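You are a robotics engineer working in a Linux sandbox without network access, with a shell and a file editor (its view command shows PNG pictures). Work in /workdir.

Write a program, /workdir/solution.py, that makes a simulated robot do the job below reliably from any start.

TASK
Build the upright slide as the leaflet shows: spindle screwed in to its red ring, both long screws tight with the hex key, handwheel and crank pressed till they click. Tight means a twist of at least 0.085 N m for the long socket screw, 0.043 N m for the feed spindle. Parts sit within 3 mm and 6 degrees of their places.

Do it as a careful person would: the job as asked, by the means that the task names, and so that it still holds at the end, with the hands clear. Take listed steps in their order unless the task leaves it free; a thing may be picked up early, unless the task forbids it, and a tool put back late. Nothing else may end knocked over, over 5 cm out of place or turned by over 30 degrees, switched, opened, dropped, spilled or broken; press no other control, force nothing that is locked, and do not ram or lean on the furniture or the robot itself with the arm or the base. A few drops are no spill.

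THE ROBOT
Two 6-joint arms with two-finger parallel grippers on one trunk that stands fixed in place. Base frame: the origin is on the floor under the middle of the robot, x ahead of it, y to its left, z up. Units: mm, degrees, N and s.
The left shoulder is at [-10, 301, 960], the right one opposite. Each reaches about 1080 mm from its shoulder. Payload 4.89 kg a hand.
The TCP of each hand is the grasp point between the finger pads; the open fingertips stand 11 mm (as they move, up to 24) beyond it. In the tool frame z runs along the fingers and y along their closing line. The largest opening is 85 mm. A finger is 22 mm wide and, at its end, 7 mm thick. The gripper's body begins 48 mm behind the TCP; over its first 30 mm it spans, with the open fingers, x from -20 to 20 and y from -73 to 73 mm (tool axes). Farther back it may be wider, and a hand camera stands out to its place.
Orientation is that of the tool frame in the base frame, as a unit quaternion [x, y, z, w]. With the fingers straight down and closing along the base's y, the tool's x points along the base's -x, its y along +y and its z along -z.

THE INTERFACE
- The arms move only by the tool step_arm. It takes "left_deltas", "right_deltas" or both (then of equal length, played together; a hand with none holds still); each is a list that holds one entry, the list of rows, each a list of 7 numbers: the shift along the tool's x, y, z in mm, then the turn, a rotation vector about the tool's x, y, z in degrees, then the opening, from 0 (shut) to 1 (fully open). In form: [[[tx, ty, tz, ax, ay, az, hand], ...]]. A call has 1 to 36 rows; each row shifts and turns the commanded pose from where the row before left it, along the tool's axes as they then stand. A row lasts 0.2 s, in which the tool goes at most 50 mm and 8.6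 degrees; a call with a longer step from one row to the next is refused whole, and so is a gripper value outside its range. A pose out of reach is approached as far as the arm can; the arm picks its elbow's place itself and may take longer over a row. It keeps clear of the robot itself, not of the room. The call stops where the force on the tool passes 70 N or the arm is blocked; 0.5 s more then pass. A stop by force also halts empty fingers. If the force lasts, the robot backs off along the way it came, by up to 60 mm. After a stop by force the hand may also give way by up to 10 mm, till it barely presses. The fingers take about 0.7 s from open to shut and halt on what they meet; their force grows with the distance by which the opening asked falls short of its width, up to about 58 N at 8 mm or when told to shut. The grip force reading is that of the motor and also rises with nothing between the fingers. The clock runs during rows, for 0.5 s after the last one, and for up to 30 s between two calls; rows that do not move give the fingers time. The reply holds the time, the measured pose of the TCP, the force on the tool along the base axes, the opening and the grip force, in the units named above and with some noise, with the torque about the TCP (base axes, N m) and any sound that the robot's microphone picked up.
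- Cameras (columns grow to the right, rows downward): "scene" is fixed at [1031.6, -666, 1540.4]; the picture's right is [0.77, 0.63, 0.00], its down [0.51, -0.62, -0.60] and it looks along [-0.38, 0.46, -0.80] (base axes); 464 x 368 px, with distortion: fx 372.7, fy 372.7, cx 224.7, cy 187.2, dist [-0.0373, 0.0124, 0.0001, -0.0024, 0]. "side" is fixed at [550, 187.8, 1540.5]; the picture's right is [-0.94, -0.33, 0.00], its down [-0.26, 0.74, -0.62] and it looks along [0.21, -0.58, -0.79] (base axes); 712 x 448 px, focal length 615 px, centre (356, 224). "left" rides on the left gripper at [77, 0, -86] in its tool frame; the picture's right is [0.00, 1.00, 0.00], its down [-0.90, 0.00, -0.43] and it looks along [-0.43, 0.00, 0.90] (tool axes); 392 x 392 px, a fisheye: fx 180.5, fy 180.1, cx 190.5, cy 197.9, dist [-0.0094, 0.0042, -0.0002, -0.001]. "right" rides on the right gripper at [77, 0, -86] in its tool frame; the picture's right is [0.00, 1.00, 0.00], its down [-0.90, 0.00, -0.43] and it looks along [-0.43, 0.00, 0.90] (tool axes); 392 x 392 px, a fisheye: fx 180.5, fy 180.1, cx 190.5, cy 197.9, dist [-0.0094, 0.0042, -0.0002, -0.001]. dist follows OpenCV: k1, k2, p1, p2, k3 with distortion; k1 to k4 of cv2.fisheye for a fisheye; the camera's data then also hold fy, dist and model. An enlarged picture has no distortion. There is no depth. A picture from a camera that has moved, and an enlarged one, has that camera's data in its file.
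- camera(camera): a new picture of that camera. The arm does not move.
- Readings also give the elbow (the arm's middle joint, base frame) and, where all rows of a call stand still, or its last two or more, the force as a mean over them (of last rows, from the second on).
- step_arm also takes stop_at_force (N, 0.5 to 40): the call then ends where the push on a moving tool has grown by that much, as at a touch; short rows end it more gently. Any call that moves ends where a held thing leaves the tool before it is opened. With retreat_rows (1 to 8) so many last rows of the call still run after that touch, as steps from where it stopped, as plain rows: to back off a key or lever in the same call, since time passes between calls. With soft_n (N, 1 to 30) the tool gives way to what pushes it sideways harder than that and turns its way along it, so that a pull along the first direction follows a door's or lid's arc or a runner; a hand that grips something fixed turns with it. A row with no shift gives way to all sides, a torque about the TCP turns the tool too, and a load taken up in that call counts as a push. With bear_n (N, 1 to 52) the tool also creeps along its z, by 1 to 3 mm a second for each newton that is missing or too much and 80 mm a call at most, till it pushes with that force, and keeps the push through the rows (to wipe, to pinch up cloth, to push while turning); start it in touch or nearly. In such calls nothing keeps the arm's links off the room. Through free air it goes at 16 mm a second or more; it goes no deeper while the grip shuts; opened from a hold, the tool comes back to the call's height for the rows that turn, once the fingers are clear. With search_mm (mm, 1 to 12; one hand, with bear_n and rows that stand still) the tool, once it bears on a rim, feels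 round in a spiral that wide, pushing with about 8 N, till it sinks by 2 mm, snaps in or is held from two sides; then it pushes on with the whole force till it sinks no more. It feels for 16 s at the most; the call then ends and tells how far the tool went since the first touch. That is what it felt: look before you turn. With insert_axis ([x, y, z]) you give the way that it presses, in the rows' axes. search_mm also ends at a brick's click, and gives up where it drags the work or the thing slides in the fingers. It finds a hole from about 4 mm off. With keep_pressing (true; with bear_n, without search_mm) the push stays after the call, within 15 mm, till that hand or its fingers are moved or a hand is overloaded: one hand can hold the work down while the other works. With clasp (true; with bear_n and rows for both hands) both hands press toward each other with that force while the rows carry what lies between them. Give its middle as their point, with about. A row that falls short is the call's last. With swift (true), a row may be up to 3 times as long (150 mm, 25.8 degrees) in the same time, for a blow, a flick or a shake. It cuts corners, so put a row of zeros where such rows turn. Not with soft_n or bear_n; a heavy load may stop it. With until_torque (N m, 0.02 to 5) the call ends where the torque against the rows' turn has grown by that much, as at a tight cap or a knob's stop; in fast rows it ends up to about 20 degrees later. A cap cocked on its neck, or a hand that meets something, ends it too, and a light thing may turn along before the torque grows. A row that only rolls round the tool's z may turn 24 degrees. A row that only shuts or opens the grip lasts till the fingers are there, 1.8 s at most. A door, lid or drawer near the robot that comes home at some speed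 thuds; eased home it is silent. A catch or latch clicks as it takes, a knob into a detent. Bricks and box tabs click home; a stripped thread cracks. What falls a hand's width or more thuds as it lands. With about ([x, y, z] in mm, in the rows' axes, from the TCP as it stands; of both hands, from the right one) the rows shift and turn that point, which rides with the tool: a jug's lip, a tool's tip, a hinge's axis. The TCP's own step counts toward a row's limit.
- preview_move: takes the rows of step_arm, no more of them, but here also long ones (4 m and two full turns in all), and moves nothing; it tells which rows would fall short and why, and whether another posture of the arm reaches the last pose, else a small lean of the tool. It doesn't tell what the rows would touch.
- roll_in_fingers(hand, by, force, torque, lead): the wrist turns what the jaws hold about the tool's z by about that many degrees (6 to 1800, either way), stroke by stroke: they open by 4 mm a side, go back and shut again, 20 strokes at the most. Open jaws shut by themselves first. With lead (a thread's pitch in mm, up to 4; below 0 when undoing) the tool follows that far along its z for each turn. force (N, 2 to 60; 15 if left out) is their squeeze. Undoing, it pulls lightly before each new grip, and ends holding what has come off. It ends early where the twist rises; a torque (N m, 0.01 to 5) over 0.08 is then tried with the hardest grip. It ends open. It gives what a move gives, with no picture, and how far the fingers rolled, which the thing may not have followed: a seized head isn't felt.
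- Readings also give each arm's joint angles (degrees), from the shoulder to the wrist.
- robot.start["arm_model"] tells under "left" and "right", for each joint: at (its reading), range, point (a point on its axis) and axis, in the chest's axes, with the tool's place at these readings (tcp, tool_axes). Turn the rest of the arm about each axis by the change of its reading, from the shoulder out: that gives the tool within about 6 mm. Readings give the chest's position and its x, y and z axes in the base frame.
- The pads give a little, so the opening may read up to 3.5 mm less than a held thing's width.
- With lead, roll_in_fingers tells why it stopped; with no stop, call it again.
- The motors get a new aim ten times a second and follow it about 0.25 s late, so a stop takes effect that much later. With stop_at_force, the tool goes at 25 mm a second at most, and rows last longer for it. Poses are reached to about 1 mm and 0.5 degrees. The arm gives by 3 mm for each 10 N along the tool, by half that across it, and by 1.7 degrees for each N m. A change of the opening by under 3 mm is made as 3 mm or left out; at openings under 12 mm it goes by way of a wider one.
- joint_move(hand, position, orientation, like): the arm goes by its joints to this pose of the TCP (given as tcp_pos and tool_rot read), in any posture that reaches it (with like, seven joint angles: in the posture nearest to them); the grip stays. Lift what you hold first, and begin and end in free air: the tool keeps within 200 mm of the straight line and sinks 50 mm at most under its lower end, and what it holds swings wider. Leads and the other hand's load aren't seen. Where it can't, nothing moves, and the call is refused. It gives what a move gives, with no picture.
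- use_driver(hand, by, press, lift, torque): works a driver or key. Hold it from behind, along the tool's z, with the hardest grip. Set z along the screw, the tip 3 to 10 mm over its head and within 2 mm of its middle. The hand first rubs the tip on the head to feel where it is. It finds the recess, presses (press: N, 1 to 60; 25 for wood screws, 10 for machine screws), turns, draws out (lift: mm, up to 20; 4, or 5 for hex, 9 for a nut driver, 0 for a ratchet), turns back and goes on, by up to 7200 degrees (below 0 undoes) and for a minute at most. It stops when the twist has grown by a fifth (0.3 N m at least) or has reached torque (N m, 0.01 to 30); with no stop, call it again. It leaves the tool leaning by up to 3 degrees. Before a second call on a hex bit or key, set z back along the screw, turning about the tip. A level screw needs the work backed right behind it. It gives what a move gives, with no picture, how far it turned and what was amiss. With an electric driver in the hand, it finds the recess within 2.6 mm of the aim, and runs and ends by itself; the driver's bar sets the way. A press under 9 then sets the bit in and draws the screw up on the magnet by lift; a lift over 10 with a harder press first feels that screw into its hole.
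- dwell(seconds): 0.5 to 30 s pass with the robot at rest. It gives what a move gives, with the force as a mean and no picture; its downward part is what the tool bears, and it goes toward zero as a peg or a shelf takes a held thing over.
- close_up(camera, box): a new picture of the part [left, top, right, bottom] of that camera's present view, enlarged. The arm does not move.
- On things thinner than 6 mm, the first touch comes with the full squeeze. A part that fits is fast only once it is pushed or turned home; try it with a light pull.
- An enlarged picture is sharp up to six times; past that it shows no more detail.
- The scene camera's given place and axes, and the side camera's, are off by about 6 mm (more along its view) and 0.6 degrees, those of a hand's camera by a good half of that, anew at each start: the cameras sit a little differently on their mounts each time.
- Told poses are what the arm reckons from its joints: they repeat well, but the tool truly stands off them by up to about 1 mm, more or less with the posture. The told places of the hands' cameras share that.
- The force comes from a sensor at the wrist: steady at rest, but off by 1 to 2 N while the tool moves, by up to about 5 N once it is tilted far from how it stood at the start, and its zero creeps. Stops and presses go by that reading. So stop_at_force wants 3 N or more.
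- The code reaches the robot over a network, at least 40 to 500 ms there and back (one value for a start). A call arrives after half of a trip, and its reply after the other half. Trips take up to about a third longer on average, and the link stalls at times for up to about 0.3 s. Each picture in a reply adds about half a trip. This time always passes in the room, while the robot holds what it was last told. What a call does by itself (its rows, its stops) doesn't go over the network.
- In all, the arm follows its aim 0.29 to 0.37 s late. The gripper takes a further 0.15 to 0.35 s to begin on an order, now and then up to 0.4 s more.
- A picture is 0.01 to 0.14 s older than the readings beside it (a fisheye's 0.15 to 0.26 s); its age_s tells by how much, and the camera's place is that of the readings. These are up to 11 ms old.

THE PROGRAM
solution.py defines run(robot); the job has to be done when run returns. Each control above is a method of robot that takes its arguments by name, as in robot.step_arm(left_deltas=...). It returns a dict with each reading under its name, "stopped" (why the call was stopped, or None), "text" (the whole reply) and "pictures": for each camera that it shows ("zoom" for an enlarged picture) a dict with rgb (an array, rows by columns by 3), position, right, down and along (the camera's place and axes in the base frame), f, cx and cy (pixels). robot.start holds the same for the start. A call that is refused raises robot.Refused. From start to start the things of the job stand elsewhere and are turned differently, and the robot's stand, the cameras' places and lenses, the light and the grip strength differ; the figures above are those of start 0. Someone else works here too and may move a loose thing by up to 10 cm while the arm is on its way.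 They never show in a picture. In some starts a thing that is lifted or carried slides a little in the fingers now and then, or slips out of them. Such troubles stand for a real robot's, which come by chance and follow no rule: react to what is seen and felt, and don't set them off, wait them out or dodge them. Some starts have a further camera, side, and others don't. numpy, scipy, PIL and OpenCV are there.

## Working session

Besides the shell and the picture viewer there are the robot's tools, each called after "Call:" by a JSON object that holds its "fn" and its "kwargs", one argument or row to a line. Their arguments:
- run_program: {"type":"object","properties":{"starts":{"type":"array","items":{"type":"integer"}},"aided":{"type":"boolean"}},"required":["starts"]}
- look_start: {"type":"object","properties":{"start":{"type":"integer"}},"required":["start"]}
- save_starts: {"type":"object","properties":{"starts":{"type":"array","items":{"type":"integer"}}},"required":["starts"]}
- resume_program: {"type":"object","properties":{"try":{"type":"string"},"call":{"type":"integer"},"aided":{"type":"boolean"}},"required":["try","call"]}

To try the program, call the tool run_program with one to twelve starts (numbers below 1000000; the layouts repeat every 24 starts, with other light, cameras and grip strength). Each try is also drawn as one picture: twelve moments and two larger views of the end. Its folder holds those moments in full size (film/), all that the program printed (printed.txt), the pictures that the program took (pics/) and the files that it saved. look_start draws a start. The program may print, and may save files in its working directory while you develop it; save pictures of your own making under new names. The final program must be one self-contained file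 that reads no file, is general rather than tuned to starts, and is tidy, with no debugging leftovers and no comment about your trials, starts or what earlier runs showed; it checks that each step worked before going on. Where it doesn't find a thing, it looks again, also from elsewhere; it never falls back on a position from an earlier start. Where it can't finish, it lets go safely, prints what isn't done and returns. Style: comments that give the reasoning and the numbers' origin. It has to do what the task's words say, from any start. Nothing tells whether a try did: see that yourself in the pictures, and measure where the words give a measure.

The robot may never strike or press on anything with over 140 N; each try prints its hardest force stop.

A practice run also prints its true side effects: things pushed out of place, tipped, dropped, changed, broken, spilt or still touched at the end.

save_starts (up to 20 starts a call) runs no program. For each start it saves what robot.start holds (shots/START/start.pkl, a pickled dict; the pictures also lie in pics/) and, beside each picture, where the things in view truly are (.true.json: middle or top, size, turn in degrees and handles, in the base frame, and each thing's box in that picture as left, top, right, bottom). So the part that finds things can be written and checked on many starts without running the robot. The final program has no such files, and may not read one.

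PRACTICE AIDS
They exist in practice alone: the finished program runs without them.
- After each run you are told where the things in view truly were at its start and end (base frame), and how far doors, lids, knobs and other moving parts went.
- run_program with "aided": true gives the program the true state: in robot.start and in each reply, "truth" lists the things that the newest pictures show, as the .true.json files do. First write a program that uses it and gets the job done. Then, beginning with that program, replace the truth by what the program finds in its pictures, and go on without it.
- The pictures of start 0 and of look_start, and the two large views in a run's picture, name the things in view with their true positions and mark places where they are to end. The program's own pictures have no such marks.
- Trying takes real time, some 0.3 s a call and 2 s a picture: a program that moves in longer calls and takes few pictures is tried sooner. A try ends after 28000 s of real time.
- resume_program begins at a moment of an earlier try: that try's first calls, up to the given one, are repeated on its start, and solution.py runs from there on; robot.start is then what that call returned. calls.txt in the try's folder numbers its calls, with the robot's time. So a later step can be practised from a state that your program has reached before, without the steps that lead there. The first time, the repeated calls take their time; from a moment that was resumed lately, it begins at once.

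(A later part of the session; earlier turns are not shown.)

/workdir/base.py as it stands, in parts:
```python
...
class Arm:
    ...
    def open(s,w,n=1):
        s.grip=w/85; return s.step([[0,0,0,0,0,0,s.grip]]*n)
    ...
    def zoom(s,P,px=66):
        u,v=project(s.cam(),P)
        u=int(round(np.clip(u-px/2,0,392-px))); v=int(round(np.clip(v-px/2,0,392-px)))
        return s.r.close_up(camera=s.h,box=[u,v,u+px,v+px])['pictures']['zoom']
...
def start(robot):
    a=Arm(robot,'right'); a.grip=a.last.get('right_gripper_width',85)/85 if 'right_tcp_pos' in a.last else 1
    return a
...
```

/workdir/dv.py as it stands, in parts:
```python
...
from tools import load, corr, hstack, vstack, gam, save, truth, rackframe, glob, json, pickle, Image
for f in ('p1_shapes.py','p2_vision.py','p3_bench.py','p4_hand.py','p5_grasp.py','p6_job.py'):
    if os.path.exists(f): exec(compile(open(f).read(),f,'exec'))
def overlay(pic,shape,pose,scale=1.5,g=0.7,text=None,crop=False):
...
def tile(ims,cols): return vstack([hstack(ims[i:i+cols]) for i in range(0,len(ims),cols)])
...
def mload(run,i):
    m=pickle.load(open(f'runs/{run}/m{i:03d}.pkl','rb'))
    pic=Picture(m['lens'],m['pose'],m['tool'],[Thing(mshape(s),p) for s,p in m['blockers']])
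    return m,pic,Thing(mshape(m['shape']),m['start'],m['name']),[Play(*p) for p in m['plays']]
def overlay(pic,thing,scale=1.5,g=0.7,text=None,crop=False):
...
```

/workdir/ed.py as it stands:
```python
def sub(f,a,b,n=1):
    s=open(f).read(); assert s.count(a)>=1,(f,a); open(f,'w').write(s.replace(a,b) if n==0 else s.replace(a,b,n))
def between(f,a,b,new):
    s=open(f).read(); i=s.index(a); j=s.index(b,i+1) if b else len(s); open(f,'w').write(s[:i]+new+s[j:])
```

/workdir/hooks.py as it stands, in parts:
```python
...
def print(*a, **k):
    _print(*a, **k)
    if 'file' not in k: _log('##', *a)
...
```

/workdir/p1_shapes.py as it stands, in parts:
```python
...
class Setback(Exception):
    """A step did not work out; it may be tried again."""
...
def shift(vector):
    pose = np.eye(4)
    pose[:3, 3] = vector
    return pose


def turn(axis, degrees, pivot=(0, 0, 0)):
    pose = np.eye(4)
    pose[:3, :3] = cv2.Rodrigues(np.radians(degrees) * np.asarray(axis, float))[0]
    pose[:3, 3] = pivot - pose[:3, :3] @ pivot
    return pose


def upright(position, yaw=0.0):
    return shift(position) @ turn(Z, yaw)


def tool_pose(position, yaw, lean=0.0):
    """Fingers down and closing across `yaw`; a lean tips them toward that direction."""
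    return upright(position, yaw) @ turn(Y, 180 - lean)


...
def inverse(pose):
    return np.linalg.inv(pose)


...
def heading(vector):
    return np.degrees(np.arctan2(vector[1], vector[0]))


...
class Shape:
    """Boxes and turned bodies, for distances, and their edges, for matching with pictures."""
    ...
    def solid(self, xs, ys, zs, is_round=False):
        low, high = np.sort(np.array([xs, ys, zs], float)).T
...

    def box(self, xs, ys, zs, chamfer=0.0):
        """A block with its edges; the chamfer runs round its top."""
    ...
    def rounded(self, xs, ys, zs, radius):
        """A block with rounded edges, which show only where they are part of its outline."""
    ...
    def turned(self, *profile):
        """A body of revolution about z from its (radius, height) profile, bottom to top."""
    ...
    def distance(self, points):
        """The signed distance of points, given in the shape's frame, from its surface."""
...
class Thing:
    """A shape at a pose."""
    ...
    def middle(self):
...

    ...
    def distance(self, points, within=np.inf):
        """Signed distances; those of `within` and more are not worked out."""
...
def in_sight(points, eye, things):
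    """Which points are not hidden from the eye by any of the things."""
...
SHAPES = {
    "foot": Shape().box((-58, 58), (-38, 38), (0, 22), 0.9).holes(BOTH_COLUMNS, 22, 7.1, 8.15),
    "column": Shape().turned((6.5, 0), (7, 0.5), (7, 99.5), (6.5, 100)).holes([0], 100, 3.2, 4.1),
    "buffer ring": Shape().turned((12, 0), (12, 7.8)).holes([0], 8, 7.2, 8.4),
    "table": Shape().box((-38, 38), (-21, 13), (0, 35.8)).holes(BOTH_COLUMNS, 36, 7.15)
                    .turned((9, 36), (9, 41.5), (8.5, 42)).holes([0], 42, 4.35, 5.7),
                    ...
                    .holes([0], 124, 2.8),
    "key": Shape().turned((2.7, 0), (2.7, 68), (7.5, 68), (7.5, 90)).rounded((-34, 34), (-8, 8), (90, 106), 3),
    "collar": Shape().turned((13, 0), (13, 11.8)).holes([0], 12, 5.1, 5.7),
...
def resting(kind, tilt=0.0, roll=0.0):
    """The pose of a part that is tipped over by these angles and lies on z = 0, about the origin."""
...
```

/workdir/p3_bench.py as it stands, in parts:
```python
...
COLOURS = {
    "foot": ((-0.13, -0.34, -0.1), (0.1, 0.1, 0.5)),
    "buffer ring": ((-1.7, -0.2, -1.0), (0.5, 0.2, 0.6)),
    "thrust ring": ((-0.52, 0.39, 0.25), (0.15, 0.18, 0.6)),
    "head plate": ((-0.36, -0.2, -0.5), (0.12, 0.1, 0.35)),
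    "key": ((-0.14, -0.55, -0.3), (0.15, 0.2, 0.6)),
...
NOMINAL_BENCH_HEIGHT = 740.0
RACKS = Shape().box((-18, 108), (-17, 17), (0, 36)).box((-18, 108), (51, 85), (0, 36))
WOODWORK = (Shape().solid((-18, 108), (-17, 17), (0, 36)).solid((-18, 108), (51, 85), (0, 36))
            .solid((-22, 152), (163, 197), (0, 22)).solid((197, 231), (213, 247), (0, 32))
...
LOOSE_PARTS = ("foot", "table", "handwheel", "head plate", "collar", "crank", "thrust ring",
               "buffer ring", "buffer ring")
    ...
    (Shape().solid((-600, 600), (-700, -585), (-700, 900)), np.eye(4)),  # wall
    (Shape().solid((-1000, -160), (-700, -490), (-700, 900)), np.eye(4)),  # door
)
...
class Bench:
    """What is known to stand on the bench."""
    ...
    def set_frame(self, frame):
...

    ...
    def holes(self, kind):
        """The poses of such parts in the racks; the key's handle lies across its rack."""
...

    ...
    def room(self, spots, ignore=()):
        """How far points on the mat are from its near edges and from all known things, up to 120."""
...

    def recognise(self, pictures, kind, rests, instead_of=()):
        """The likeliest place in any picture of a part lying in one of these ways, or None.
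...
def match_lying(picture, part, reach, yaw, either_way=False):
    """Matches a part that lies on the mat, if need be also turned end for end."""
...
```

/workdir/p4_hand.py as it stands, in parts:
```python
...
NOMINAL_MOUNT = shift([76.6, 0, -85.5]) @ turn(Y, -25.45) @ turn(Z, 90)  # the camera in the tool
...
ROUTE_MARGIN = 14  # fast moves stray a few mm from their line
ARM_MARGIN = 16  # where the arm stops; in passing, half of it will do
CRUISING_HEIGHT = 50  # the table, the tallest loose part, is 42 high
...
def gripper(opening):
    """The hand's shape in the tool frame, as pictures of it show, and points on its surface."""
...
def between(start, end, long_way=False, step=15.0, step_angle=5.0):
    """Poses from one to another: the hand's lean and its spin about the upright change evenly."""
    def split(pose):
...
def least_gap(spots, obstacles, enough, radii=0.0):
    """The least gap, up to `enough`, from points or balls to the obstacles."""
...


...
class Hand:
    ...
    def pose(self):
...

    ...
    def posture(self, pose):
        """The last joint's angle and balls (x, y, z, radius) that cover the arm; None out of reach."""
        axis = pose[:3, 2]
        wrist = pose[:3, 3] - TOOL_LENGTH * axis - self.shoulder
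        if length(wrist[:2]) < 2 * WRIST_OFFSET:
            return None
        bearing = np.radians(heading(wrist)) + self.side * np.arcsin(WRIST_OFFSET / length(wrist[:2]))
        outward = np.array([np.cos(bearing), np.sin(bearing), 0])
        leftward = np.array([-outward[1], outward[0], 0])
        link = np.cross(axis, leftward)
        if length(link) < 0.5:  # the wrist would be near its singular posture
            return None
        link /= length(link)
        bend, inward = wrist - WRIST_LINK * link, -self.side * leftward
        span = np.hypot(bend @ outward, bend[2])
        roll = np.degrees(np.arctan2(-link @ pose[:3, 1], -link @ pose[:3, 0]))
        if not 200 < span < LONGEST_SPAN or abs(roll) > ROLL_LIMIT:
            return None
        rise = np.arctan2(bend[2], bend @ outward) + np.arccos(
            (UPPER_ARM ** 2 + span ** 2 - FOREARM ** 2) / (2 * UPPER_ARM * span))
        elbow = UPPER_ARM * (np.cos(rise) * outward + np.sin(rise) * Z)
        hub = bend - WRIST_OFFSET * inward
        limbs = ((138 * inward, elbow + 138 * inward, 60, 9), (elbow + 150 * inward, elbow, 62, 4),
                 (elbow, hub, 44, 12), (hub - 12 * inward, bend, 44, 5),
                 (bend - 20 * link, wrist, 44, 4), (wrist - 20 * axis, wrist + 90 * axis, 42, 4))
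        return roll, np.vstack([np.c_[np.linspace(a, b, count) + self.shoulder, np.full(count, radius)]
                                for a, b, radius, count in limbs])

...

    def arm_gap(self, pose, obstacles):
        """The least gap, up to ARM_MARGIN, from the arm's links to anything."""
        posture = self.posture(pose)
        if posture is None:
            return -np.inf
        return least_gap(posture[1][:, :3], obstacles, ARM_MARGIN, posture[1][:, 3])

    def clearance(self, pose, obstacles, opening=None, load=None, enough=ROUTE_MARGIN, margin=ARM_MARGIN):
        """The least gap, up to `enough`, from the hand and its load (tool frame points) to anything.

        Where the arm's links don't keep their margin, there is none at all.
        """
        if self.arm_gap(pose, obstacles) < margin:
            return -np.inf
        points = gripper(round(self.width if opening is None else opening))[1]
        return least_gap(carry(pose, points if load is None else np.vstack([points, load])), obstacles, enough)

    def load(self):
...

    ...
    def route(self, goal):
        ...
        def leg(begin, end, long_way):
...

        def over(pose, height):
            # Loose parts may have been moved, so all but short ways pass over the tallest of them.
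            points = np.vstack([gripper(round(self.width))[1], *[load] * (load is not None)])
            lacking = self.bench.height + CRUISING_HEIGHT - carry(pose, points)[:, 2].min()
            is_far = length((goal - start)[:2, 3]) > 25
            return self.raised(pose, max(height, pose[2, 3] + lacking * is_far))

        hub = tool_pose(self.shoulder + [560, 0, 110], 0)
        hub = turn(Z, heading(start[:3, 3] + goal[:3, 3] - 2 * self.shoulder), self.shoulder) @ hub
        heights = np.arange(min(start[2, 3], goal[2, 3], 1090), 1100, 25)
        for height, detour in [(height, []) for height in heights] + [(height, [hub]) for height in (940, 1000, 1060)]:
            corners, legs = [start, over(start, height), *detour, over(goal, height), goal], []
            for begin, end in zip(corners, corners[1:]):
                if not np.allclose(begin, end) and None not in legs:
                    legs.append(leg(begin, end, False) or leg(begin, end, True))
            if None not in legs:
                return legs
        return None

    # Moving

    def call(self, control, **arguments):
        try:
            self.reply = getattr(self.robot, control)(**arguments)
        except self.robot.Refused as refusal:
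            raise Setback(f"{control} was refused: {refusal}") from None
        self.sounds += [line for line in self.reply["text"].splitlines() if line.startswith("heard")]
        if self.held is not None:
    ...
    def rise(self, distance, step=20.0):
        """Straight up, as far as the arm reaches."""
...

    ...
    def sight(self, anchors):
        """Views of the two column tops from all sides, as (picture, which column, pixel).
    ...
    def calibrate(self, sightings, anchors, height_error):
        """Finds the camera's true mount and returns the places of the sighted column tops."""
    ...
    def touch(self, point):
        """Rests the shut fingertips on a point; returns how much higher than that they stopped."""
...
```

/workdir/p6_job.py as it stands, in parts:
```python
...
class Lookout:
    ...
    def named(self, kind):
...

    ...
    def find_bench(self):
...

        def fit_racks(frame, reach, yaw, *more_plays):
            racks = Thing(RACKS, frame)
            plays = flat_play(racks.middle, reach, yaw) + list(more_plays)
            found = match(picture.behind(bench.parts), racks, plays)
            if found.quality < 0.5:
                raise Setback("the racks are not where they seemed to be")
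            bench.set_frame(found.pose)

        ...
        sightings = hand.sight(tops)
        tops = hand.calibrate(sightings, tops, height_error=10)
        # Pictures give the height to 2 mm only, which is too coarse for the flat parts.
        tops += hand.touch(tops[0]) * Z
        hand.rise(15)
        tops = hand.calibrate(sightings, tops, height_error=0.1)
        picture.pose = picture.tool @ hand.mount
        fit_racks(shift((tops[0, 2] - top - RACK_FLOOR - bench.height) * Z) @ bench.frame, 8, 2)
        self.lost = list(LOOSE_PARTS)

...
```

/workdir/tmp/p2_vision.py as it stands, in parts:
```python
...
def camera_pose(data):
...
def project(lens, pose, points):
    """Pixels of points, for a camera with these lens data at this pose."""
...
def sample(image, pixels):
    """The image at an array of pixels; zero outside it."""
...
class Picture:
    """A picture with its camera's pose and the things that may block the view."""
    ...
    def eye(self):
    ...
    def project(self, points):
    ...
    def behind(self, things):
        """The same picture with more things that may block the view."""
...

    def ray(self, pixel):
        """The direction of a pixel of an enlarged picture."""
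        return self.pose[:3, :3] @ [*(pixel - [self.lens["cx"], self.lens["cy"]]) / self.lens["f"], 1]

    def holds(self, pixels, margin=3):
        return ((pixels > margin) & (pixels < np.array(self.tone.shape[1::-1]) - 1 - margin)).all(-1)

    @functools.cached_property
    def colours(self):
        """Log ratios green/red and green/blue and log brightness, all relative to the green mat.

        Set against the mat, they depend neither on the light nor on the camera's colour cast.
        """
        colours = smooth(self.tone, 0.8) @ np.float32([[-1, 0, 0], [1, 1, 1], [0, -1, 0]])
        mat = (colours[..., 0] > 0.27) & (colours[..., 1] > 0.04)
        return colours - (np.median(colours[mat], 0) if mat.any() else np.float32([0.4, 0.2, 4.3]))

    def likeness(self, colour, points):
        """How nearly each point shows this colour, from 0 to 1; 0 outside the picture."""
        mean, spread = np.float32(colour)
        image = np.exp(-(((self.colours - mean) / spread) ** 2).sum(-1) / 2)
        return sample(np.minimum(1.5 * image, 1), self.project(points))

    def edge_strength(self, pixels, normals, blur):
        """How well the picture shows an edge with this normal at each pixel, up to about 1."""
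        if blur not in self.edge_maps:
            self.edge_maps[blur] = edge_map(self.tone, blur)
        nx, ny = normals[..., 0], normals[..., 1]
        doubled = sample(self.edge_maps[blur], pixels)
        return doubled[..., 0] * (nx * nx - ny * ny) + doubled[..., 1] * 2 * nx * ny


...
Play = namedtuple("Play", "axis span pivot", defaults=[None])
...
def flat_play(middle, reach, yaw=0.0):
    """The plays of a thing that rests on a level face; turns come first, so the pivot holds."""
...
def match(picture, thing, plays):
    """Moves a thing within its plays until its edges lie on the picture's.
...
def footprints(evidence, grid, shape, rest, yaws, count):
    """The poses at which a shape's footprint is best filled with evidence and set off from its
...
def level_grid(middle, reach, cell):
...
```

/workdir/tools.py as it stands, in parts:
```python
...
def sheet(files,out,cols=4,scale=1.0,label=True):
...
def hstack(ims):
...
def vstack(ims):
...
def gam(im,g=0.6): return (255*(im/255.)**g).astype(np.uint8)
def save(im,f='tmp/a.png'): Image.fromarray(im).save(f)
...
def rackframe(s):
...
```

```bash
cd /workdir && for s in 27 34 0 26; do head -8 runs/025_start$s/log.txt | cut -c1-200; grep "calibrate\|fit_racks" runs/025_start$s/log.txt | cut -c1-200; done; python3 - <<'E'
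import cv2,numpy as np
ims=[cv2.resize(cv2.imread(f'/workdir/runs/025_start{s}/m00{i}.jpg'),(600,600),interpolation=cv2.INTER_CUBIC) for s in (27,34) for i in (1,2)]
cv2.imwrite('/workdir/tmp/sheet.png',np.vstack([np.hstack(ims[:2]),np.hstack(ims[2:])]))
E
```

```text
[  10.8|  4] look tilt 0 dist 270 f 313 cpu 0.2
[  10.8|  4]   match1 fit_racks face q0.85 [ 0.21 10.73 -4.75 -2.42] [ 680.85 -139.92  737.58] 
[  13.7|  6] look tilt 0 dist 170 f 690 cpu 0.0
[  16.4|  8] look tilt 0 dist 259 f 832 cpu 0.0
[  19.2| 10] look tilt 22 dist 191 f 986 cpu 0.0
[  22.1| 12] look tilt 22 dist 190 f 634 cpu 0.0
[  25.7| 14] look tilt 28 dist 170 f 596 cpu 0.1
[  29.6| 16] look tilt 35 dist 170 f 858 cpu 0.1
[  10.8|  4]   match1 fit_racks face q0.85 [ 0.21 10.73 -4.75 -2.42] [ 680.85 -139.92  737.58] 
[  42.0| 20] calibrate (array([ 1.15,  1.98, -6.53]), array([ 0.28, -0.22,  0.03]), np.float64(739.7869641312709)) cpu 0.1
[  52.7| 25] calibrate (array([ 0.96,  2.51, -8.28]), array([ 0.21, -0.11, -0.07]), np.float64(741.3322565562078)) cpu 0.1
[  52.7| 25]   match2 fit_racks face q0.88 [-0.06 -3.06  0.02] [ 677.76 -139.85  741.33] 
[   7.8|  4] look tilt 0 dist 270 f 312 cpu 0.2
[   7.8|  4]   match1 fit_racks face q0.87 [ 0.04 -0.21  3.07  3.03] [506.9  454.57 743.03] 
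[   9.7|  6] look tilt 0 dist 170 f 628 cpu 0.0
[  11.8|  8] look tilt 0 dist 260 f 827 cpu 0.0
[  14.0| 10] look tilt 22 dist 190 f 915 cpu 0.1
[  16.3| 12] look tilt 22 dist 190 f 596 cpu 0.0
[  18.9| 14] look tilt 28 dist 170 f 726 cpu 0.0
[  21.9| 16] look tilt 35 dist 171 f 811 cpu 0.1
[   7.8|  4]   match1 fit_racks face q0.87 [ 0.04 -0.21  3.07  3.03] [506.9  454.57 743.03] 
[  33.0| 20] calibrate (array([-2.67, -0.42,  4.34]), array([ 0.13, -0.08, -0.01]), np.float64(739.1635664644278)) cpu 0.1
[  42.6| 25] calibrate (array([-2.7 ,  0.06,  2.97]), array([ 0.09, -0.06, -0.03]), np.float64(740.5431495688497)) cpu 0.1
[  42.6| 25]   match2 fit_racks face q0.86 [ 0.05  0.92 -3.  ] [507.87 451.56 740.54] 
[  10.7|  4] look tilt 0 dist 270 f 315 cpu 0.2
[  10.7|  4]   match1 fit_racks face q0.88 [ 0.26  2.41  0.01 -4.14] [ 682.56 -190.19  735.86] 
[  13.2|  6] look tilt 0 dist 171 f 673 cpu 0.0
[  15.3|  8] look tilt 0 dist 260 f 832 cpu 0.0
[  17.6| 10] look tilt 22 dist 190 f 972 cpu 0.0
[  19.8| 12] look tilt 22 dist 190 f 615 cpu 0.0
[  22.0| 14] look tilt 28 dist 170 f 560 cpu 0.0
[  24.6| 16] look tilt 35 dist 170 f 858 cpu 0.0
[  10.7|  4]   match1 fit_racks face q0.88 [ 0.26  2.41  0.01 -4.14] [ 682.56 -190.19  735.86] 
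[  35.7| 20] calibrate (array([ 0.8 , -1.63, -6.71]), array([-0.2 , -0.17,  0.04]), np.float64(738.3139625446244)) cpu 0.1
[  48.5| 27] calibrate (array([ 0.75, -1.28, -8.18]), array([-0.28, -0.13, -0.01]), np.float64(739.4415445316389)) cpu 0.1
[  48.5| 27]   match2 fit_racks face q0.94 [-0.19  2.23  0.07] [ 684.68 -189.97  739.44] 
[  10.6|  4] look tilt 0 dist 269 f 312 cpu 0.2
[  10.6|  4]   match1 fit_racks face q0.88 [-0.12 -2.34 -0.53 -1.53] [ 727.59 -140.43  738.47] 
[  13.1|  6] look tilt 0 dist 170 f 686 cpu 0.0
[  15.4|  8] look tilt 0 dist 260 f 832 cpu 0.0
[  17.8| 10] look tilt 22 dist 190 f 986 cpu 0.0
[  20.2| 12] look tilt 22 dist 190 f 621 cpu 0.0
[  23.9| 14] look tilt 28 dist 170 f 580 cpu 0.1
[  27.9| 16] look tilt 35 dist 171 f 856 cpu 0.1
[  10.6|  4]   match1 fit_racks face q0.88 [-0.12 -2.34 -0.53 -1.53] [ 727.59 -140.43  738.47] 
[  39.3| 20] calibrate (array([0.84, 2.59, 0.05]), array([-0.04,  0.01, -0.23]), np.float64(738.7071409890608)) cpu 0.1
[  47.2| 24] calibrate (array([ 0.7 ,  3.12, -1.68]), array([-0.11,  0.1 , -0.32]), np.float64(740.2405638504463)) cpu 0.1
[  47.2| 24]   match2 fit_racks face q0.86 [0.24 2.2  0.49] [ 729.93 -140.13  740.24] 
```

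View /workdir/tmp/sheet.png

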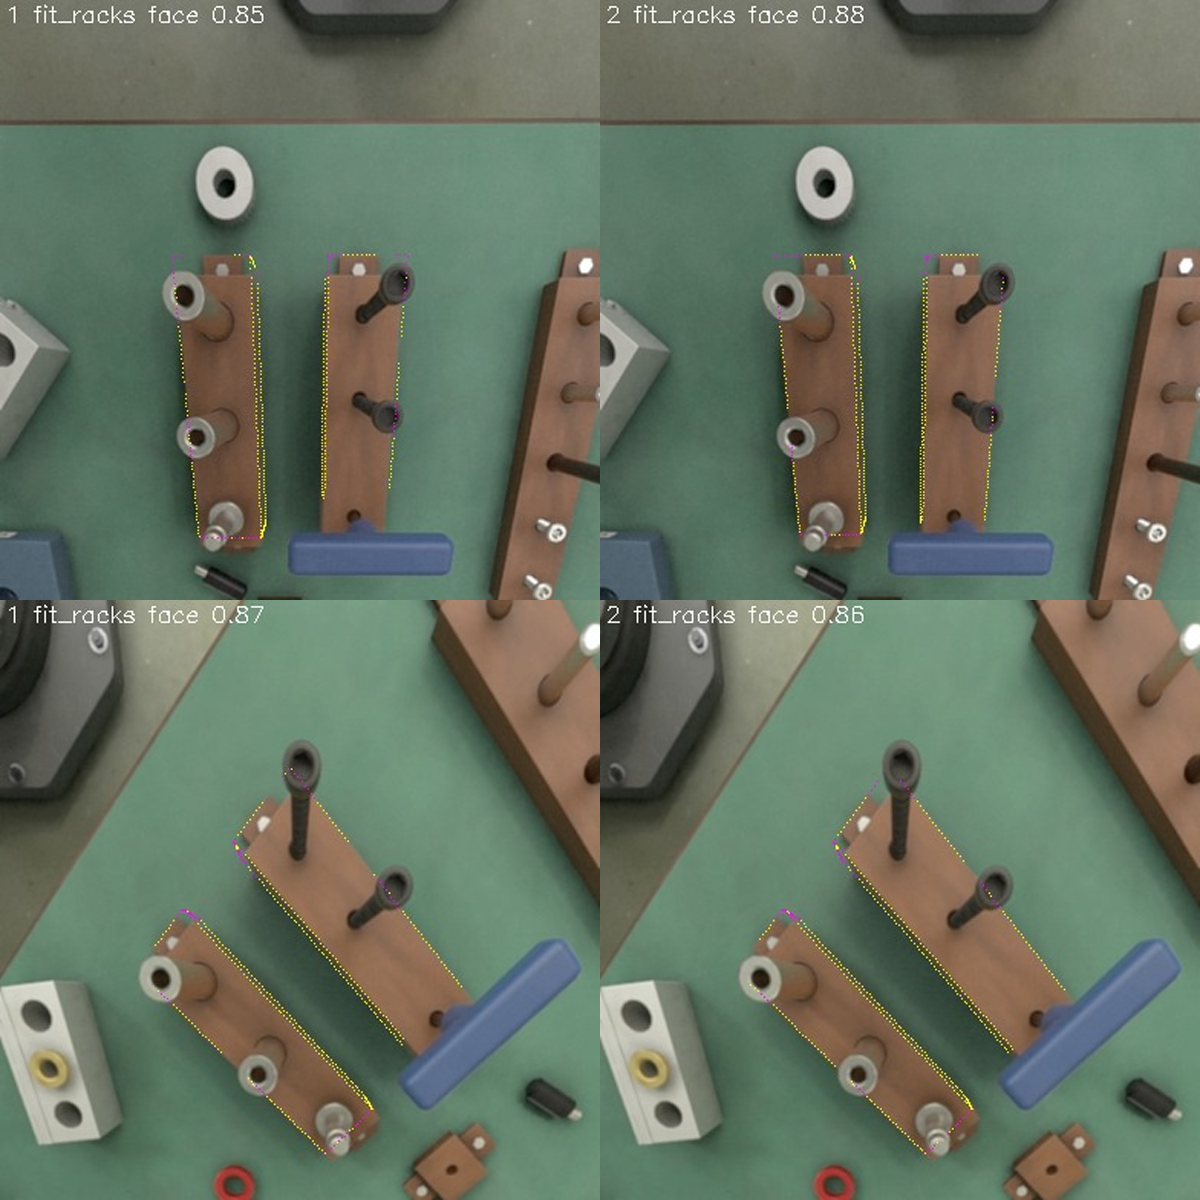

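```bash
cd /workdir && cat > tmp/sv.py <<'E'
import sys; sys.path.insert(0,'.')
from dv import *
run='025_start26'
fs=sorted(glob.glob(f'runs/{run}/pics/*zoom.png')); print(len(fs))
ims=[]
for f in fs[9:21]:
    d=json.load(open(f[:-4]+'.json')); d['rgb']=np.array(Image.open(f).convert('RGB')); pic=Picture(d)
    im=gam(d['rgb'],0.8).copy()
    for p in ([998,-238,743],[917,-397,748]):
        q=pic.project(np.array(p,float)); cv2.circle(im,tuple(q.astype(int)),25,(255,255,0))
    ims.append(im)
Image.fromarray(tile(ims,4)).save('tmp/sheet.png'); print(d.keys())
E
python3 tmp/sv.py
```

```text
45
dict_keys(['position', 'right', 'down', 'along', 'f', 'cx', 'cy', 'age_s', 'rgb'])
```

View /workdir/tmp/sheet.png

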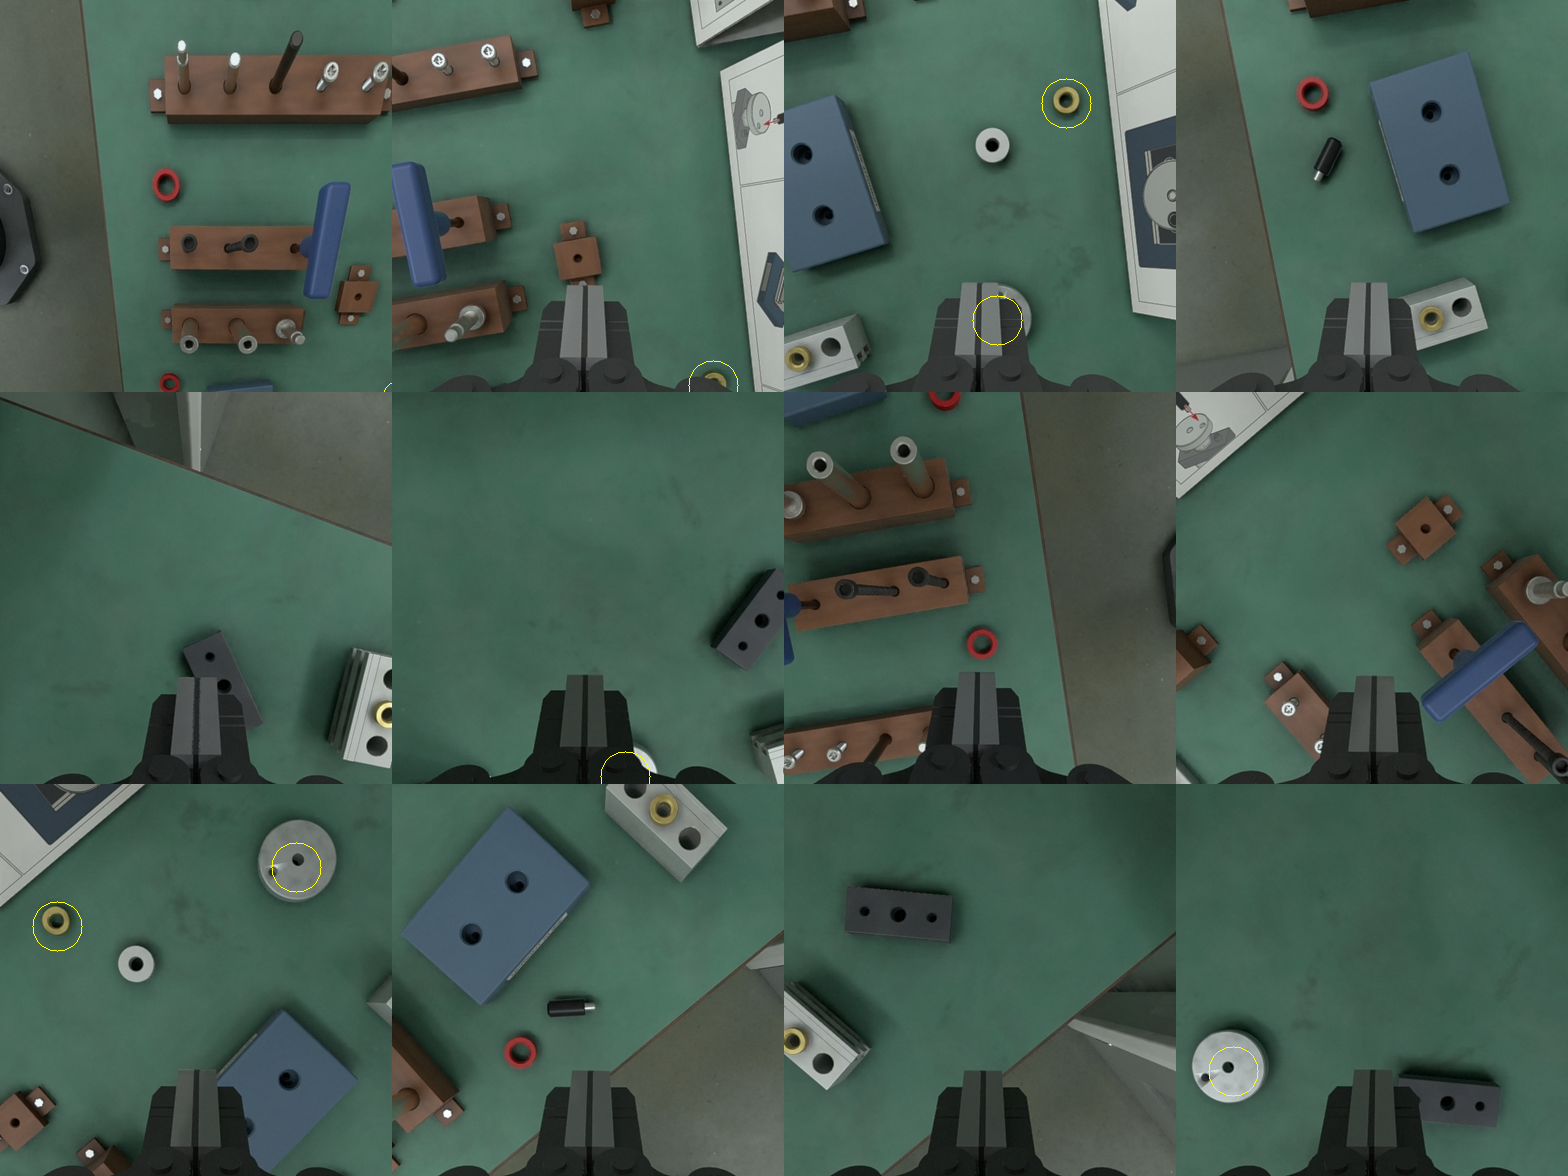

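```bash
cd /workdir && cat > tmp/sv.py <<'E'
import sys; sys.path.insert(0,'.')
from dv import *
run='025_start26'
fs=sorted(glob.glob(f'runs/{run}/pics/*zoom.png'))
b=Bench(); b.set_frame(upright([729.93,-140.13,740.24],0.1))
for f in (fs[11],fs[17]):
    d=json.load(open(f[:-4]+'.json')); d['rgb']=np.array(Image.open(f).convert('RGB')); pic=Picture(d)
    P=np.array([998,-238,747.])+[[8,0,0],[0,8,0],[-8,0,0],[0,-8,0],[0,0,0]]
    print(sample(pic.colours,pic.project(P)), pic.likeness(COLOURS['thrust ring'],P))
    grid=level_grid(np.array([998,-238,745.6]),60,2)
    for s,p in footprints(2*pic.likeness(COLOURS['thrust ring'],grid)-1,grid,SHAPES['thrust ring'],resting('thrust ring'),[0],2):
        th=Thing(SHAPES['thrust ring'],shift(-5.6*Z)@p,'thrust ring'); m=match_lying(pic.behind(b.known),th,9,12); print(s,p[:3,3],b.room(th.middle),in_sight(th.middle[None],pic.eye,b.known),m.quality)
E
python3 tmp/sv.py
```

```text
[[-0.46  0.3   0.41]
 [-0.5   0.4   0.22]
 [-0.5   0.34  0.48]
 [-0.41  0.36 -0.12]
 [-0.03 -0.02 -0.55]] [1.   1.   1.   0.81 0.  ]
0.72046703 [ 998.  -236.   745.6] 12.464154279674757 [ True] 0.9966559415926034
0.00530584 [1038.  -258.   745.6] -19.90756739316589 [False] 0.0
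[[-0.47  0.39  0.08]
 [-0.1   0.07 -0.11]
 [-0.13  0.21 -0.26]
 [-0.48  0.34  0.13]
 [-0.34  0.25 -1.73]] [0.99 0.01 0.03 0.99 0.  ]
0.70688283 [1002.  -240.   745.6] 8.64213466854113 [ True] 0.9947990250428412
0.0060625672 [1040.  -234.   745.6] -21.71044469277831 [False] 0.0
```

```bash
cd /workdir && cat > tmp/sv.py <<'E'
import sys; sys.path.insert(0,'.')
from dv import *
run='025_start26'
fs=sorted(glob.glob(f'runs/{run}/pics/*zoom.png'))
b=Bench(); b.set_frame(upright([729.93,-140.13,740.24],0.1))
pics=[]
for f in fs[9:15]:
    d=json.load(open(f[:-4]+'.json')); d['rgb']=np.array(Image.open(f).convert('RGB')); tool=camera_pose(d)@inverse(NOMINAL_MOUNT)
    pics.append(Picture(d,tool@NOMINAL_MOUNT@shift([0.7,3.12,-1.68])@turn(np.array([-0.11,0.1,-0.32]),1),tool,[Thing(gripper(0)[0],tool)]))
old=match_lying
def match_lying(p,t,*a,**k):
    m=old(p,t,*a,**k); print('    ',pics.index(next(q for q in pics if q.lens is p.lens)),t.middle,round(m.quality,2)); return m
import dv; dv.match_lying=match_lying
for kind in LOOSE_PARTS:
    part=b.recognise(pics,kind,[resting(kind,90*(kind=='crank'))]); print(kind,part and part.middle)
    if part: b.parts.append(part)
E
python3 tmp/sv.py
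```

```text
     3 [ 798.14 -271.09  751.24] 0.96
     2 [ 804.65 -270.79  751.24] 0.96
foot [ 798.13 -271.75  751.24]
     4 [ 769.98 -399.74  761.24] 0.91
     3 [ 722.03 -397.57  761.24] 0.4
     2 [ 904.66 -395.29  761.24] 0.63
     2 [ 780.66 -397.29  761.24] 0.93
     3 [ 786.03 -397.57  761.24] 0.57
table [ 769.8  -398.15  761.24]
     3 [ 722.18 -402.95  748.24] 0.0
handwheel None
     5 [ 794.42 -501.46  748.24] 0.95
     2 [ 874.65 -414.64  748.24] 0.8
     4 [ 793.5  -502.08  748.24] 0.96
     3 [ 694.18 -414.95  748.24] 0.65
     2 [ 922.65 -422.64  748.24] 0.72
head plate [ 792.73 -502.52  748.24]
     2 [ 936.65 -262.54  746.14] 1.0
     5 [ 896.42 -405.58  746.14] 0.0
collar [ 936.21 -263.74  746.14]
     1 [ 794.52 -203.47  746.58] 0.0
     2 [ 988.65 -466.56  746.58] 0.0
     2 [ 794.65 -432.56  746.58] 0.0
     1 [ 990.52 -237.47  746.58] 0.95
     2 [ 878.65 -390.56  746.58] 0.64
crank [ 989.85 -232.47  746.58]
thrust ring None
     0 [ 711.24 -214.09  744.14] 1.0
     0 [715.24 -22.09 744.14] 1.0
     3 [ 710.22 -216.76  744.14] 1.0
buffer ring [ 711.47 -215.47  744.14]
     0 [715.24 -22.09 744.14] 1.0
buffer ring [713.88 -21.67 744.14]
```

```bash
cd /workdir && python3 - <<'E'
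from ed import *
sub('p1_shapes.py','''Shape().turned((2.7, 0), (2.7, 68), (7.5, 68), (7.5, 90)).rounded((-34, 34), (-8, 8), (90, 106), 3),''',
'''Shape().turned((2.7, 0), (2.7, 70), (7.7, 70), (7.7, 91))
                  .rounded((-34, 34), (-8, 8), (90, 106), 4),''')
sub('p3_bench.py','''RACKS = Shape().box((-18, 108), (-17, 17), (0, 36)).box((-18, 108), (51, 85), (0, 36))
''','''RACKS = (Shape().box((-18, 108), (-17, 17), (0, 36)).box((-30, 120), (-10, 10), (0, 5))
         .box((-18, 108), (51, 85), (0, 36)).box((-30, 120), (58, 78), (0, 5)))
''')
sub('p3_bench.py','''Shape().solid((-1000, -160), (-700, -490), (-700, 900)), np.eye(4)),  # door''','''Shape().solid((-1100, -186), (-700, -480), (-700, 900)), np.eye(4)),  # door frame''')
sub('p4_hand.py','(elbow, hub, 44, 12), (hub - 12 * inward, bend, 44, 5),','(elbow, hub, 56, 14), (hub, bend, 44, 5),')
sub('p4_hand.py','ARM_MARGIN = 16 ','ARM_MARGIN = 12 ')
sub('p4_hand.py','''    def arm_gap(self, pose, obstacles):
        """The least gap, up to ARM_MARGIN, from the arm's links to anything."""''','''    def arm_gap(self, pose, obstacles, enough=ARM_MARGIN):
        """The least gap, up to `enough`, from the arm's links to anything."""''')
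sub('p4_hand.py','least_gap(posture[1][:, :3], obstacles, ARM_MARGIN, posture[1][:, 3])','least_gap(posture[1][:, :3], obstacles, enough, posture[1][:, 3])')
sub('p4_hand.py','if self.arm_gap(pose, obstacles) < margin:','if self.arm_gap(pose, obstacles, margin + 1) < margin:')
between('p4_hand.py','        hub = tool_pose(self.shoulder + [560','    # Moving','''        def ways():
            heights = np.arange(min(start[2, 3], goal[2, 3], 1090), 1100, 25)
            yield from ([over(start, height), over(goal, height)] for height in heights)
            # Far out, the arm can rise only by drawing in, and may first have to swing clear.
            for height, swing in itertools.product(heights[::-2], (8, -8)):
                aside = turn(Z, swing, self.shoulder) @ over(start, 0)
                yield [over(start, 0), aside, over(aside, height), over(goal, height)]
            bearing = heading(start[:3, 3] + goal[:3, 3] - 2 * self.shoulder)
            hub = upright(self.shoulder, bearing) @ tool_pose([560, 0, 110], 0)
            yield from ([over(start, height), hub, over(goal, height)] for height in (940, 1000, 1060))

        for corners in ways():
            legs = []
            for begin, end in zip([start, *corners], [*corners, goal]):
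                if not np.allclose(begin, end) and None not in legs:
                    legs.append(leg(begin, end, False) or leg(begin, end, True))
            if None not in legs:
                return legs
        return None

''')
# frame from the calibrated column tops
between('p6_job.py','        def fit_racks(','        self.lost = list(LOOSE_PARTS)','''        def fit_racks(frame, plays):
            found = match(picture.behind(bench.parts), Thing(RACKS, frame), plays)
            if found.quality < 0.5:
                raise Setback("the racks are not where they seemed to be")
            bench.set_frame(found.pose)

        def column_tops():
            return np.array([column.position + column.shape.high * Z for column in self.named("column")])

        fit_racks(frame, flat_play(Thing(RACKS, frame).middle, 30, 6) + [Play(Z, 8)])
        sightings = hand.sight(column_tops())
        tops = hand.calibrate(sightings, column_tops(), height_error=10)
        # Pictures give the height to 2 mm only, which is too coarse for the flat parts.
        tops += hand.touch(tops[0]) * Z
        hand.rise(15)
        tops = hand.calibrate(sightings, tops, height_error=0.1)
        picture.pose = picture.tool @ hand.mount
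        fit_racks(shift((tops - column_tops()).mean(0)) @ bench.frame, flat_play(tops.mean(0), 1, 2))
''')
# evidence hidden by the hand
sub('p2_vision.py','''    def likeness(self, colour, points):
        """How nearly each point shows this colour, from 0 to 1; 0 outside the picture."""
        mean, spread = np.float32(colour)
        image = np.exp(-(((self.colours - mean) / spread) ** 2).sum(-1) / 2)
        return sample(np.minimum(1.5 * image, 1), self.project(points))
''','''    @functools.cached_property
    def unblocked(self):
        """1 where an enlarged picture shows the room and 0 where it shows the hand and its load."""
        size = np.array(self.tone.shape[1::-1])
        pixels = (np.stack(np.meshgrid(range(50), range(50)), -1) + 0.5) * size / 50
        points = self.eye + self.ray(pixels)[..., None, :] * np.arange(40, 240, 6)[:, None]
        hidden = np.zeros((50, 50), bool)
        for thing in self.blockers:
            hidden |= (thing.distance(points, within=4) < 3).any(-1)
        return cv2.resize(np.float32(~hidden), size)

    def likeness(self, colour, points):
        """How nearly each point shows this colour, from 0 to 1; 0 where it can't be seen."""
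        mean, spread = np.float32(colour)
        image = np.exp(-(((self.colours - mean) / spread) ** 2).sum(-1) / 2)
        return sample(np.minimum(1.5 * image, 1) * self.unblocked, self.project(points))
''')
sub('p2_vision.py','''    def ray(self, pixel):
        """The direction of a pixel of an enlarged picture."""
        return self.pose[:3, :3] @ [*(pixel - [self.lens["cx"], self.lens["cy"]]) / self.lens["f"], 1]
''','''    def ray(self, pixels):
        """The directions of pixels of an enlarged picture."""
        across = (pixels - [self.lens["cx"], self.lens["cy"]]) / self.lens["f"]
        return across @ self.pose[:3, :2].T + self.pose[:3, 2]
''')
E
cat >> tmp/sv.py <<'E'
Image.fromarray(tile([np.uint8(gam(p.lens['rgb'],0.6)*(0.5+0.5*p.unblocked[...,None])) for p in pics],3)).save('tmp/sheet.png')
E
python3 tmp/sv.py; python3 - <<'E'
import sys; sys.path.insert(0,'/workdir')
from dv import *
ims=[]
for s in (27,34,0,26,25,45):
    m,pic,th,pl=mload(f'025_start{s}',1); th.shape=RACKS; f=match(pic,th,pl); o,ex,ey=rackframe(s%24); print(s,f.quality,f.pose[:3,3]-o,heading(f.pose[:3,0])-heading(ex))
    ims.append(overlay(pic,Thing(RACKS,f.pose),2.5,crop=True))
Image.fromarray(tile(ims[:3],3)).save('tmp/key.png')
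E
```

```text
     3 [ 798.14 -271.09  751.24] 0.96
     2 [ 804.65 -270.79  751.24] 0.96
foot [ 798.13 -271.75  751.24]
     4 [ 769.98 -399.74  761.24] 0.91
     2 [ 780.66 -391.29  761.24] 0.93
     3 [ 796.03 -389.57  761.24] 0.45
table [ 769.8  -398.15  761.24]
handwheel None
     5 [ 794.42 -501.46  748.24] 0.95
     4 [ 775.5  -508.08  748.24] 0.41
head plate [ 792.73 -502.52  748.24]
     2 [ 936.65 -262.54  746.14] 1.0
collar [ 936.21 -263.74  746.14]
     3 [ 710.19 -268.87  746.58] 0.75
crank [ 711.33 -267.41  746.58]
     2 [ 998.65 -238.42  743.74] 1.0
thrust ring [ 997.92 -239.    743.74]
     0 [ 711.24 -214.09  744.14] 1.0
     0 [715.24 -22.09 744.14] 1.0
     3 [ 710.22 -216.76  744.14] 1.0
buffer ring [ 711.47 -215.47  744.14]
     0 [715.24 -22.09 744.14] 1.0
buffer ring [713.88 -21.67 744.14]
27 0.7761050622990093 [-3.81  0.27 -1.26] 0.19202434876769098
34 0.824949800246837 [-3.42  1.27  2.42] 0.06587719699623307
0 0.8659344138832457 [ 2.24 -0.12 -3.97] 0.1334980617079095
26 0.891553218583683 [-3.27 -0.44 -1.31] -0.11834801747959849
25 0.9154025489305297 [-1.62  0.41  2.84] 0.026611057270131105
45 0.874815882520773 [-3.5   1.46 -3.47] -0.04885713392602959
```

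View /workdir/tmp/sheet.png

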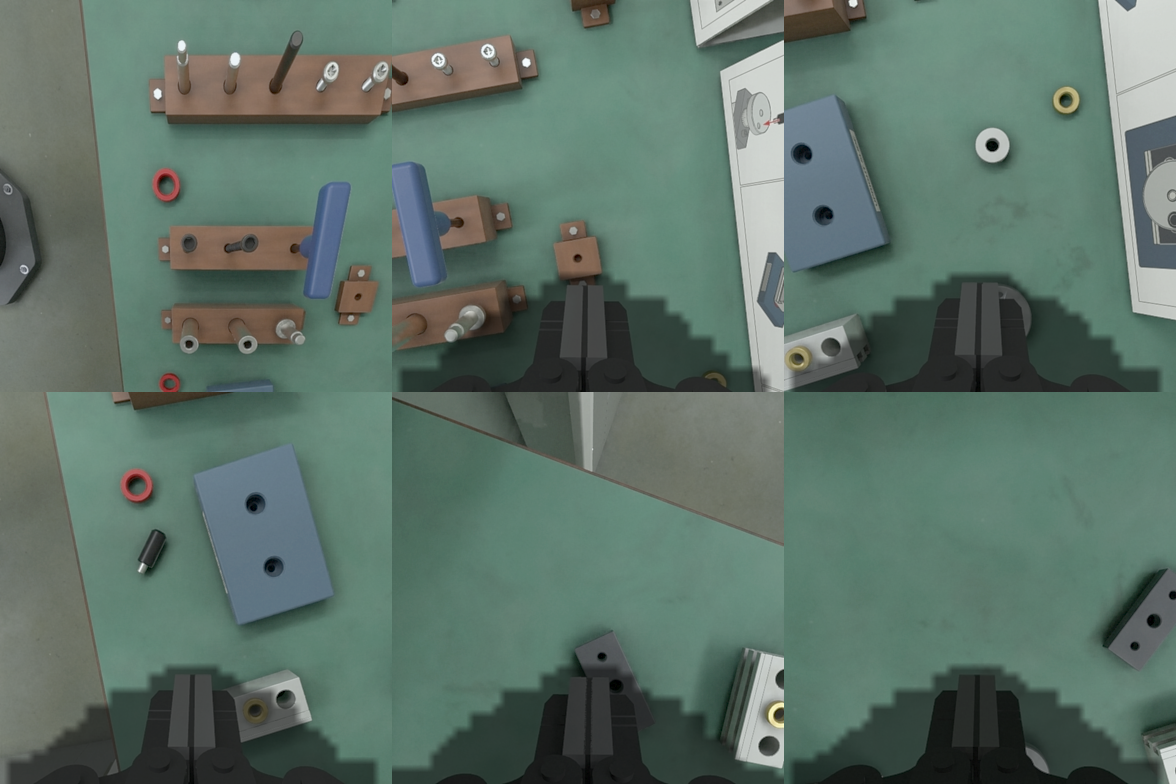

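View /workdir/tmp/key.png

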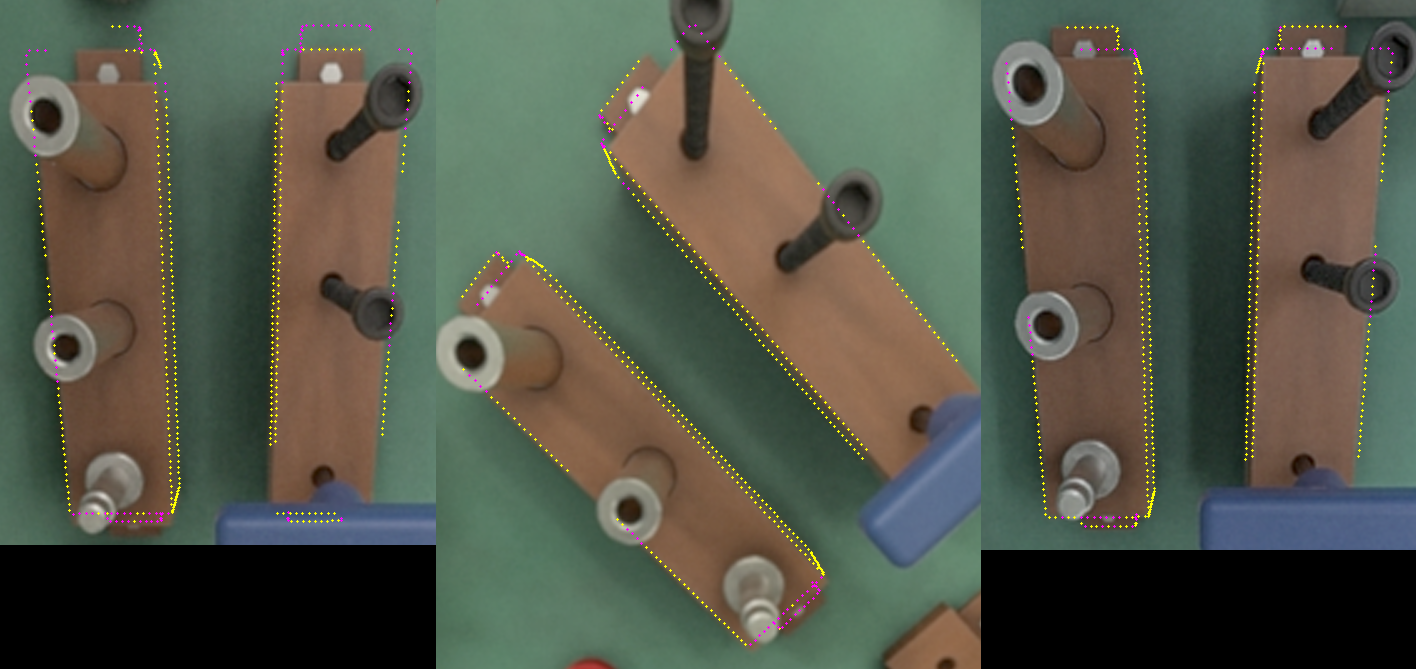

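```bash
cd /workdir && python3 - <<'E'
import sys; sys.path.insert(0,'/workdir')
from dv import *
for x0,x1,t in ((-18,108,0),(-15,105,0),(-15,105,1),(-16,106,1)):
  R=Shape().box((x0, x1), (-17, 17), (0, 36)).box((x0, x1), (51, 85), (0, 36)).holes([0,45],104,3.2,4.1,6.5,7)
  if t: R.box((-30, 120), (-10, 10), (0, 5)).box((-30, 120), (58, 78), (0, 5))
  print(x0,x1,t)
  for run in [f'025_start{s}' for s in (27,34,0,26,25,45)]+['024_start20']:
    s=int(run.split('start')[1])
    m,pic,th,pl=mload(run,1); th.shape=R; pic.blockers=pic.blockers[:1]; f=match(pic,th,pl); o,ex,ey=rackframe(s%24)
    m2,pic2,th2,pl2=mload(run,2); pic2.blockers=pic2.blockers[:1]; f2=match(pic2,Thing(R,upright(o,heading(ex))),flat_play(o,3,2))
    print('  ',s,round(f.quality,2),f.pose[:3,3]-o,round(heading(f.pose[:3,0])-heading(ex),2),'|',round(f2.quality,2),f2.amounts)
E
```

```text
-18 108 0
   27 0.88 [ 2.12  0.29 -3.98] -0.18 | 0.9 [ 0.13 -0.29  0.08]
   34 0.9 [-1.85  2.68  2.46] 0.13 | 0.9 [ 0.14 -0.69 -0.13]
   0 0.86 [ 3.94  0.02 -5.09] 0.02 | 0.88 [-0.01  0.07  0.16]
   26 0.86 [-2.14 -0.32 -2.49] -0.21 | 0.87 [ 0.07  0.41 -0.02]
   25 0.88 [-1.65  0.5   1.99] -0.0 | 0.88 [ 0.12 -0.11 -0.42]
   45 0.84 [-1.49  1.56 -4.23] -0.15 | 0.87 [-0.23 -0.2   0.28]
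   20 0.87 [-2.89  0.27 -1.39] 0.25 | 0.88 [0.12 0.11 0.24]
-15 105 0
   27 0.86 [ 1.95  0.16 -4.15] 0.01 | 0.89 [ 0.07 -0.18  0.12]
   34 0.87 [-1.95  2.52  2.23] 0.24 | 0.87 [ 0.16 -0.69 -0.12]
   0 0.85 [ 3.72  0.05 -4.49] 0.2 | 0.85 [0.04 0.08 0.15]
   26 0.86 [-2.15 -0.25 -2.41] -0.23 | 0.86 [0.07 0.34 0.03]
   25 0.87 [-1.6   0.63  2.16] -0.11 | 0.87 [ 0.05 -0.07 -0.34]
   45 0.83 [-1.28  1.65 -3.84] -0.16 | 0.85 [-0.19 -0.2   0.3 ]
   20 0.87 [-2.89  0.32 -1.28] 0.28 | 0.87 [0.15 0.05 0.26]
-15 105 1
   27 0.84 [ 1.79  0.24 -3.61] 0.04 | 0.85 [ 0.07 -0.23  0.12]
   34 0.82 [-1.96  2.52  2.28] 0.25 | 0.82 [ 0.16 -0.67 -0.11]
   0 0.79 [ 4.1   0.08 -4.85] 0.0 | 0.8 [0.03 0.07 0.16]
   26 0.81 [-2.15 -0.22 -2.21] -0.25 | 0.82 [0.07 0.3  0.05]
   25 0.82 [-1.61  0.63  2.17] -0.1 | 0.82 [ 0.03 -0.06 -0.33]
   45 0.8 [-1.25  1.73 -3.6 ] -0.21 | 0.81 [-0.18 -0.2   0.3 ]
   20 0.82 [-2.89  0.37 -1.13] 0.24 | 0.83 [0.16 0.05 0.24]
-16 106 1
   27 0.84 [ 1.48  0.19 -3.52] 0.14 | 0.85 [ 0.1  -0.26  0.11]
   34 0.83 [-1.97  2.52  2.37] 0.22 | 0.82 [ 0.08 -0.62  0.  ]
   0 0.8 [ 3.42  0.28 -2.42] 0.42 | 0.82 [-0.03  0.11  0.19]
   26 0.82 [-2.15 -0.24 -2.19] -0.22 | 0.83 [0.1  0.3  0.02]
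   25 0.83 [-1.66  0.56  2.03] -0.01 | 0.83 [ 0.1  -0.1  -0.38]
   45 0.8 [-1.35  1.69 -3.81] -0.24 | 0.81 [-0.19 -0.19  0.3 ]
   20 0.82 [-2.9   0.4  -1.02] 0.19 | 0.84 [0.17 0.05 0.23]
```

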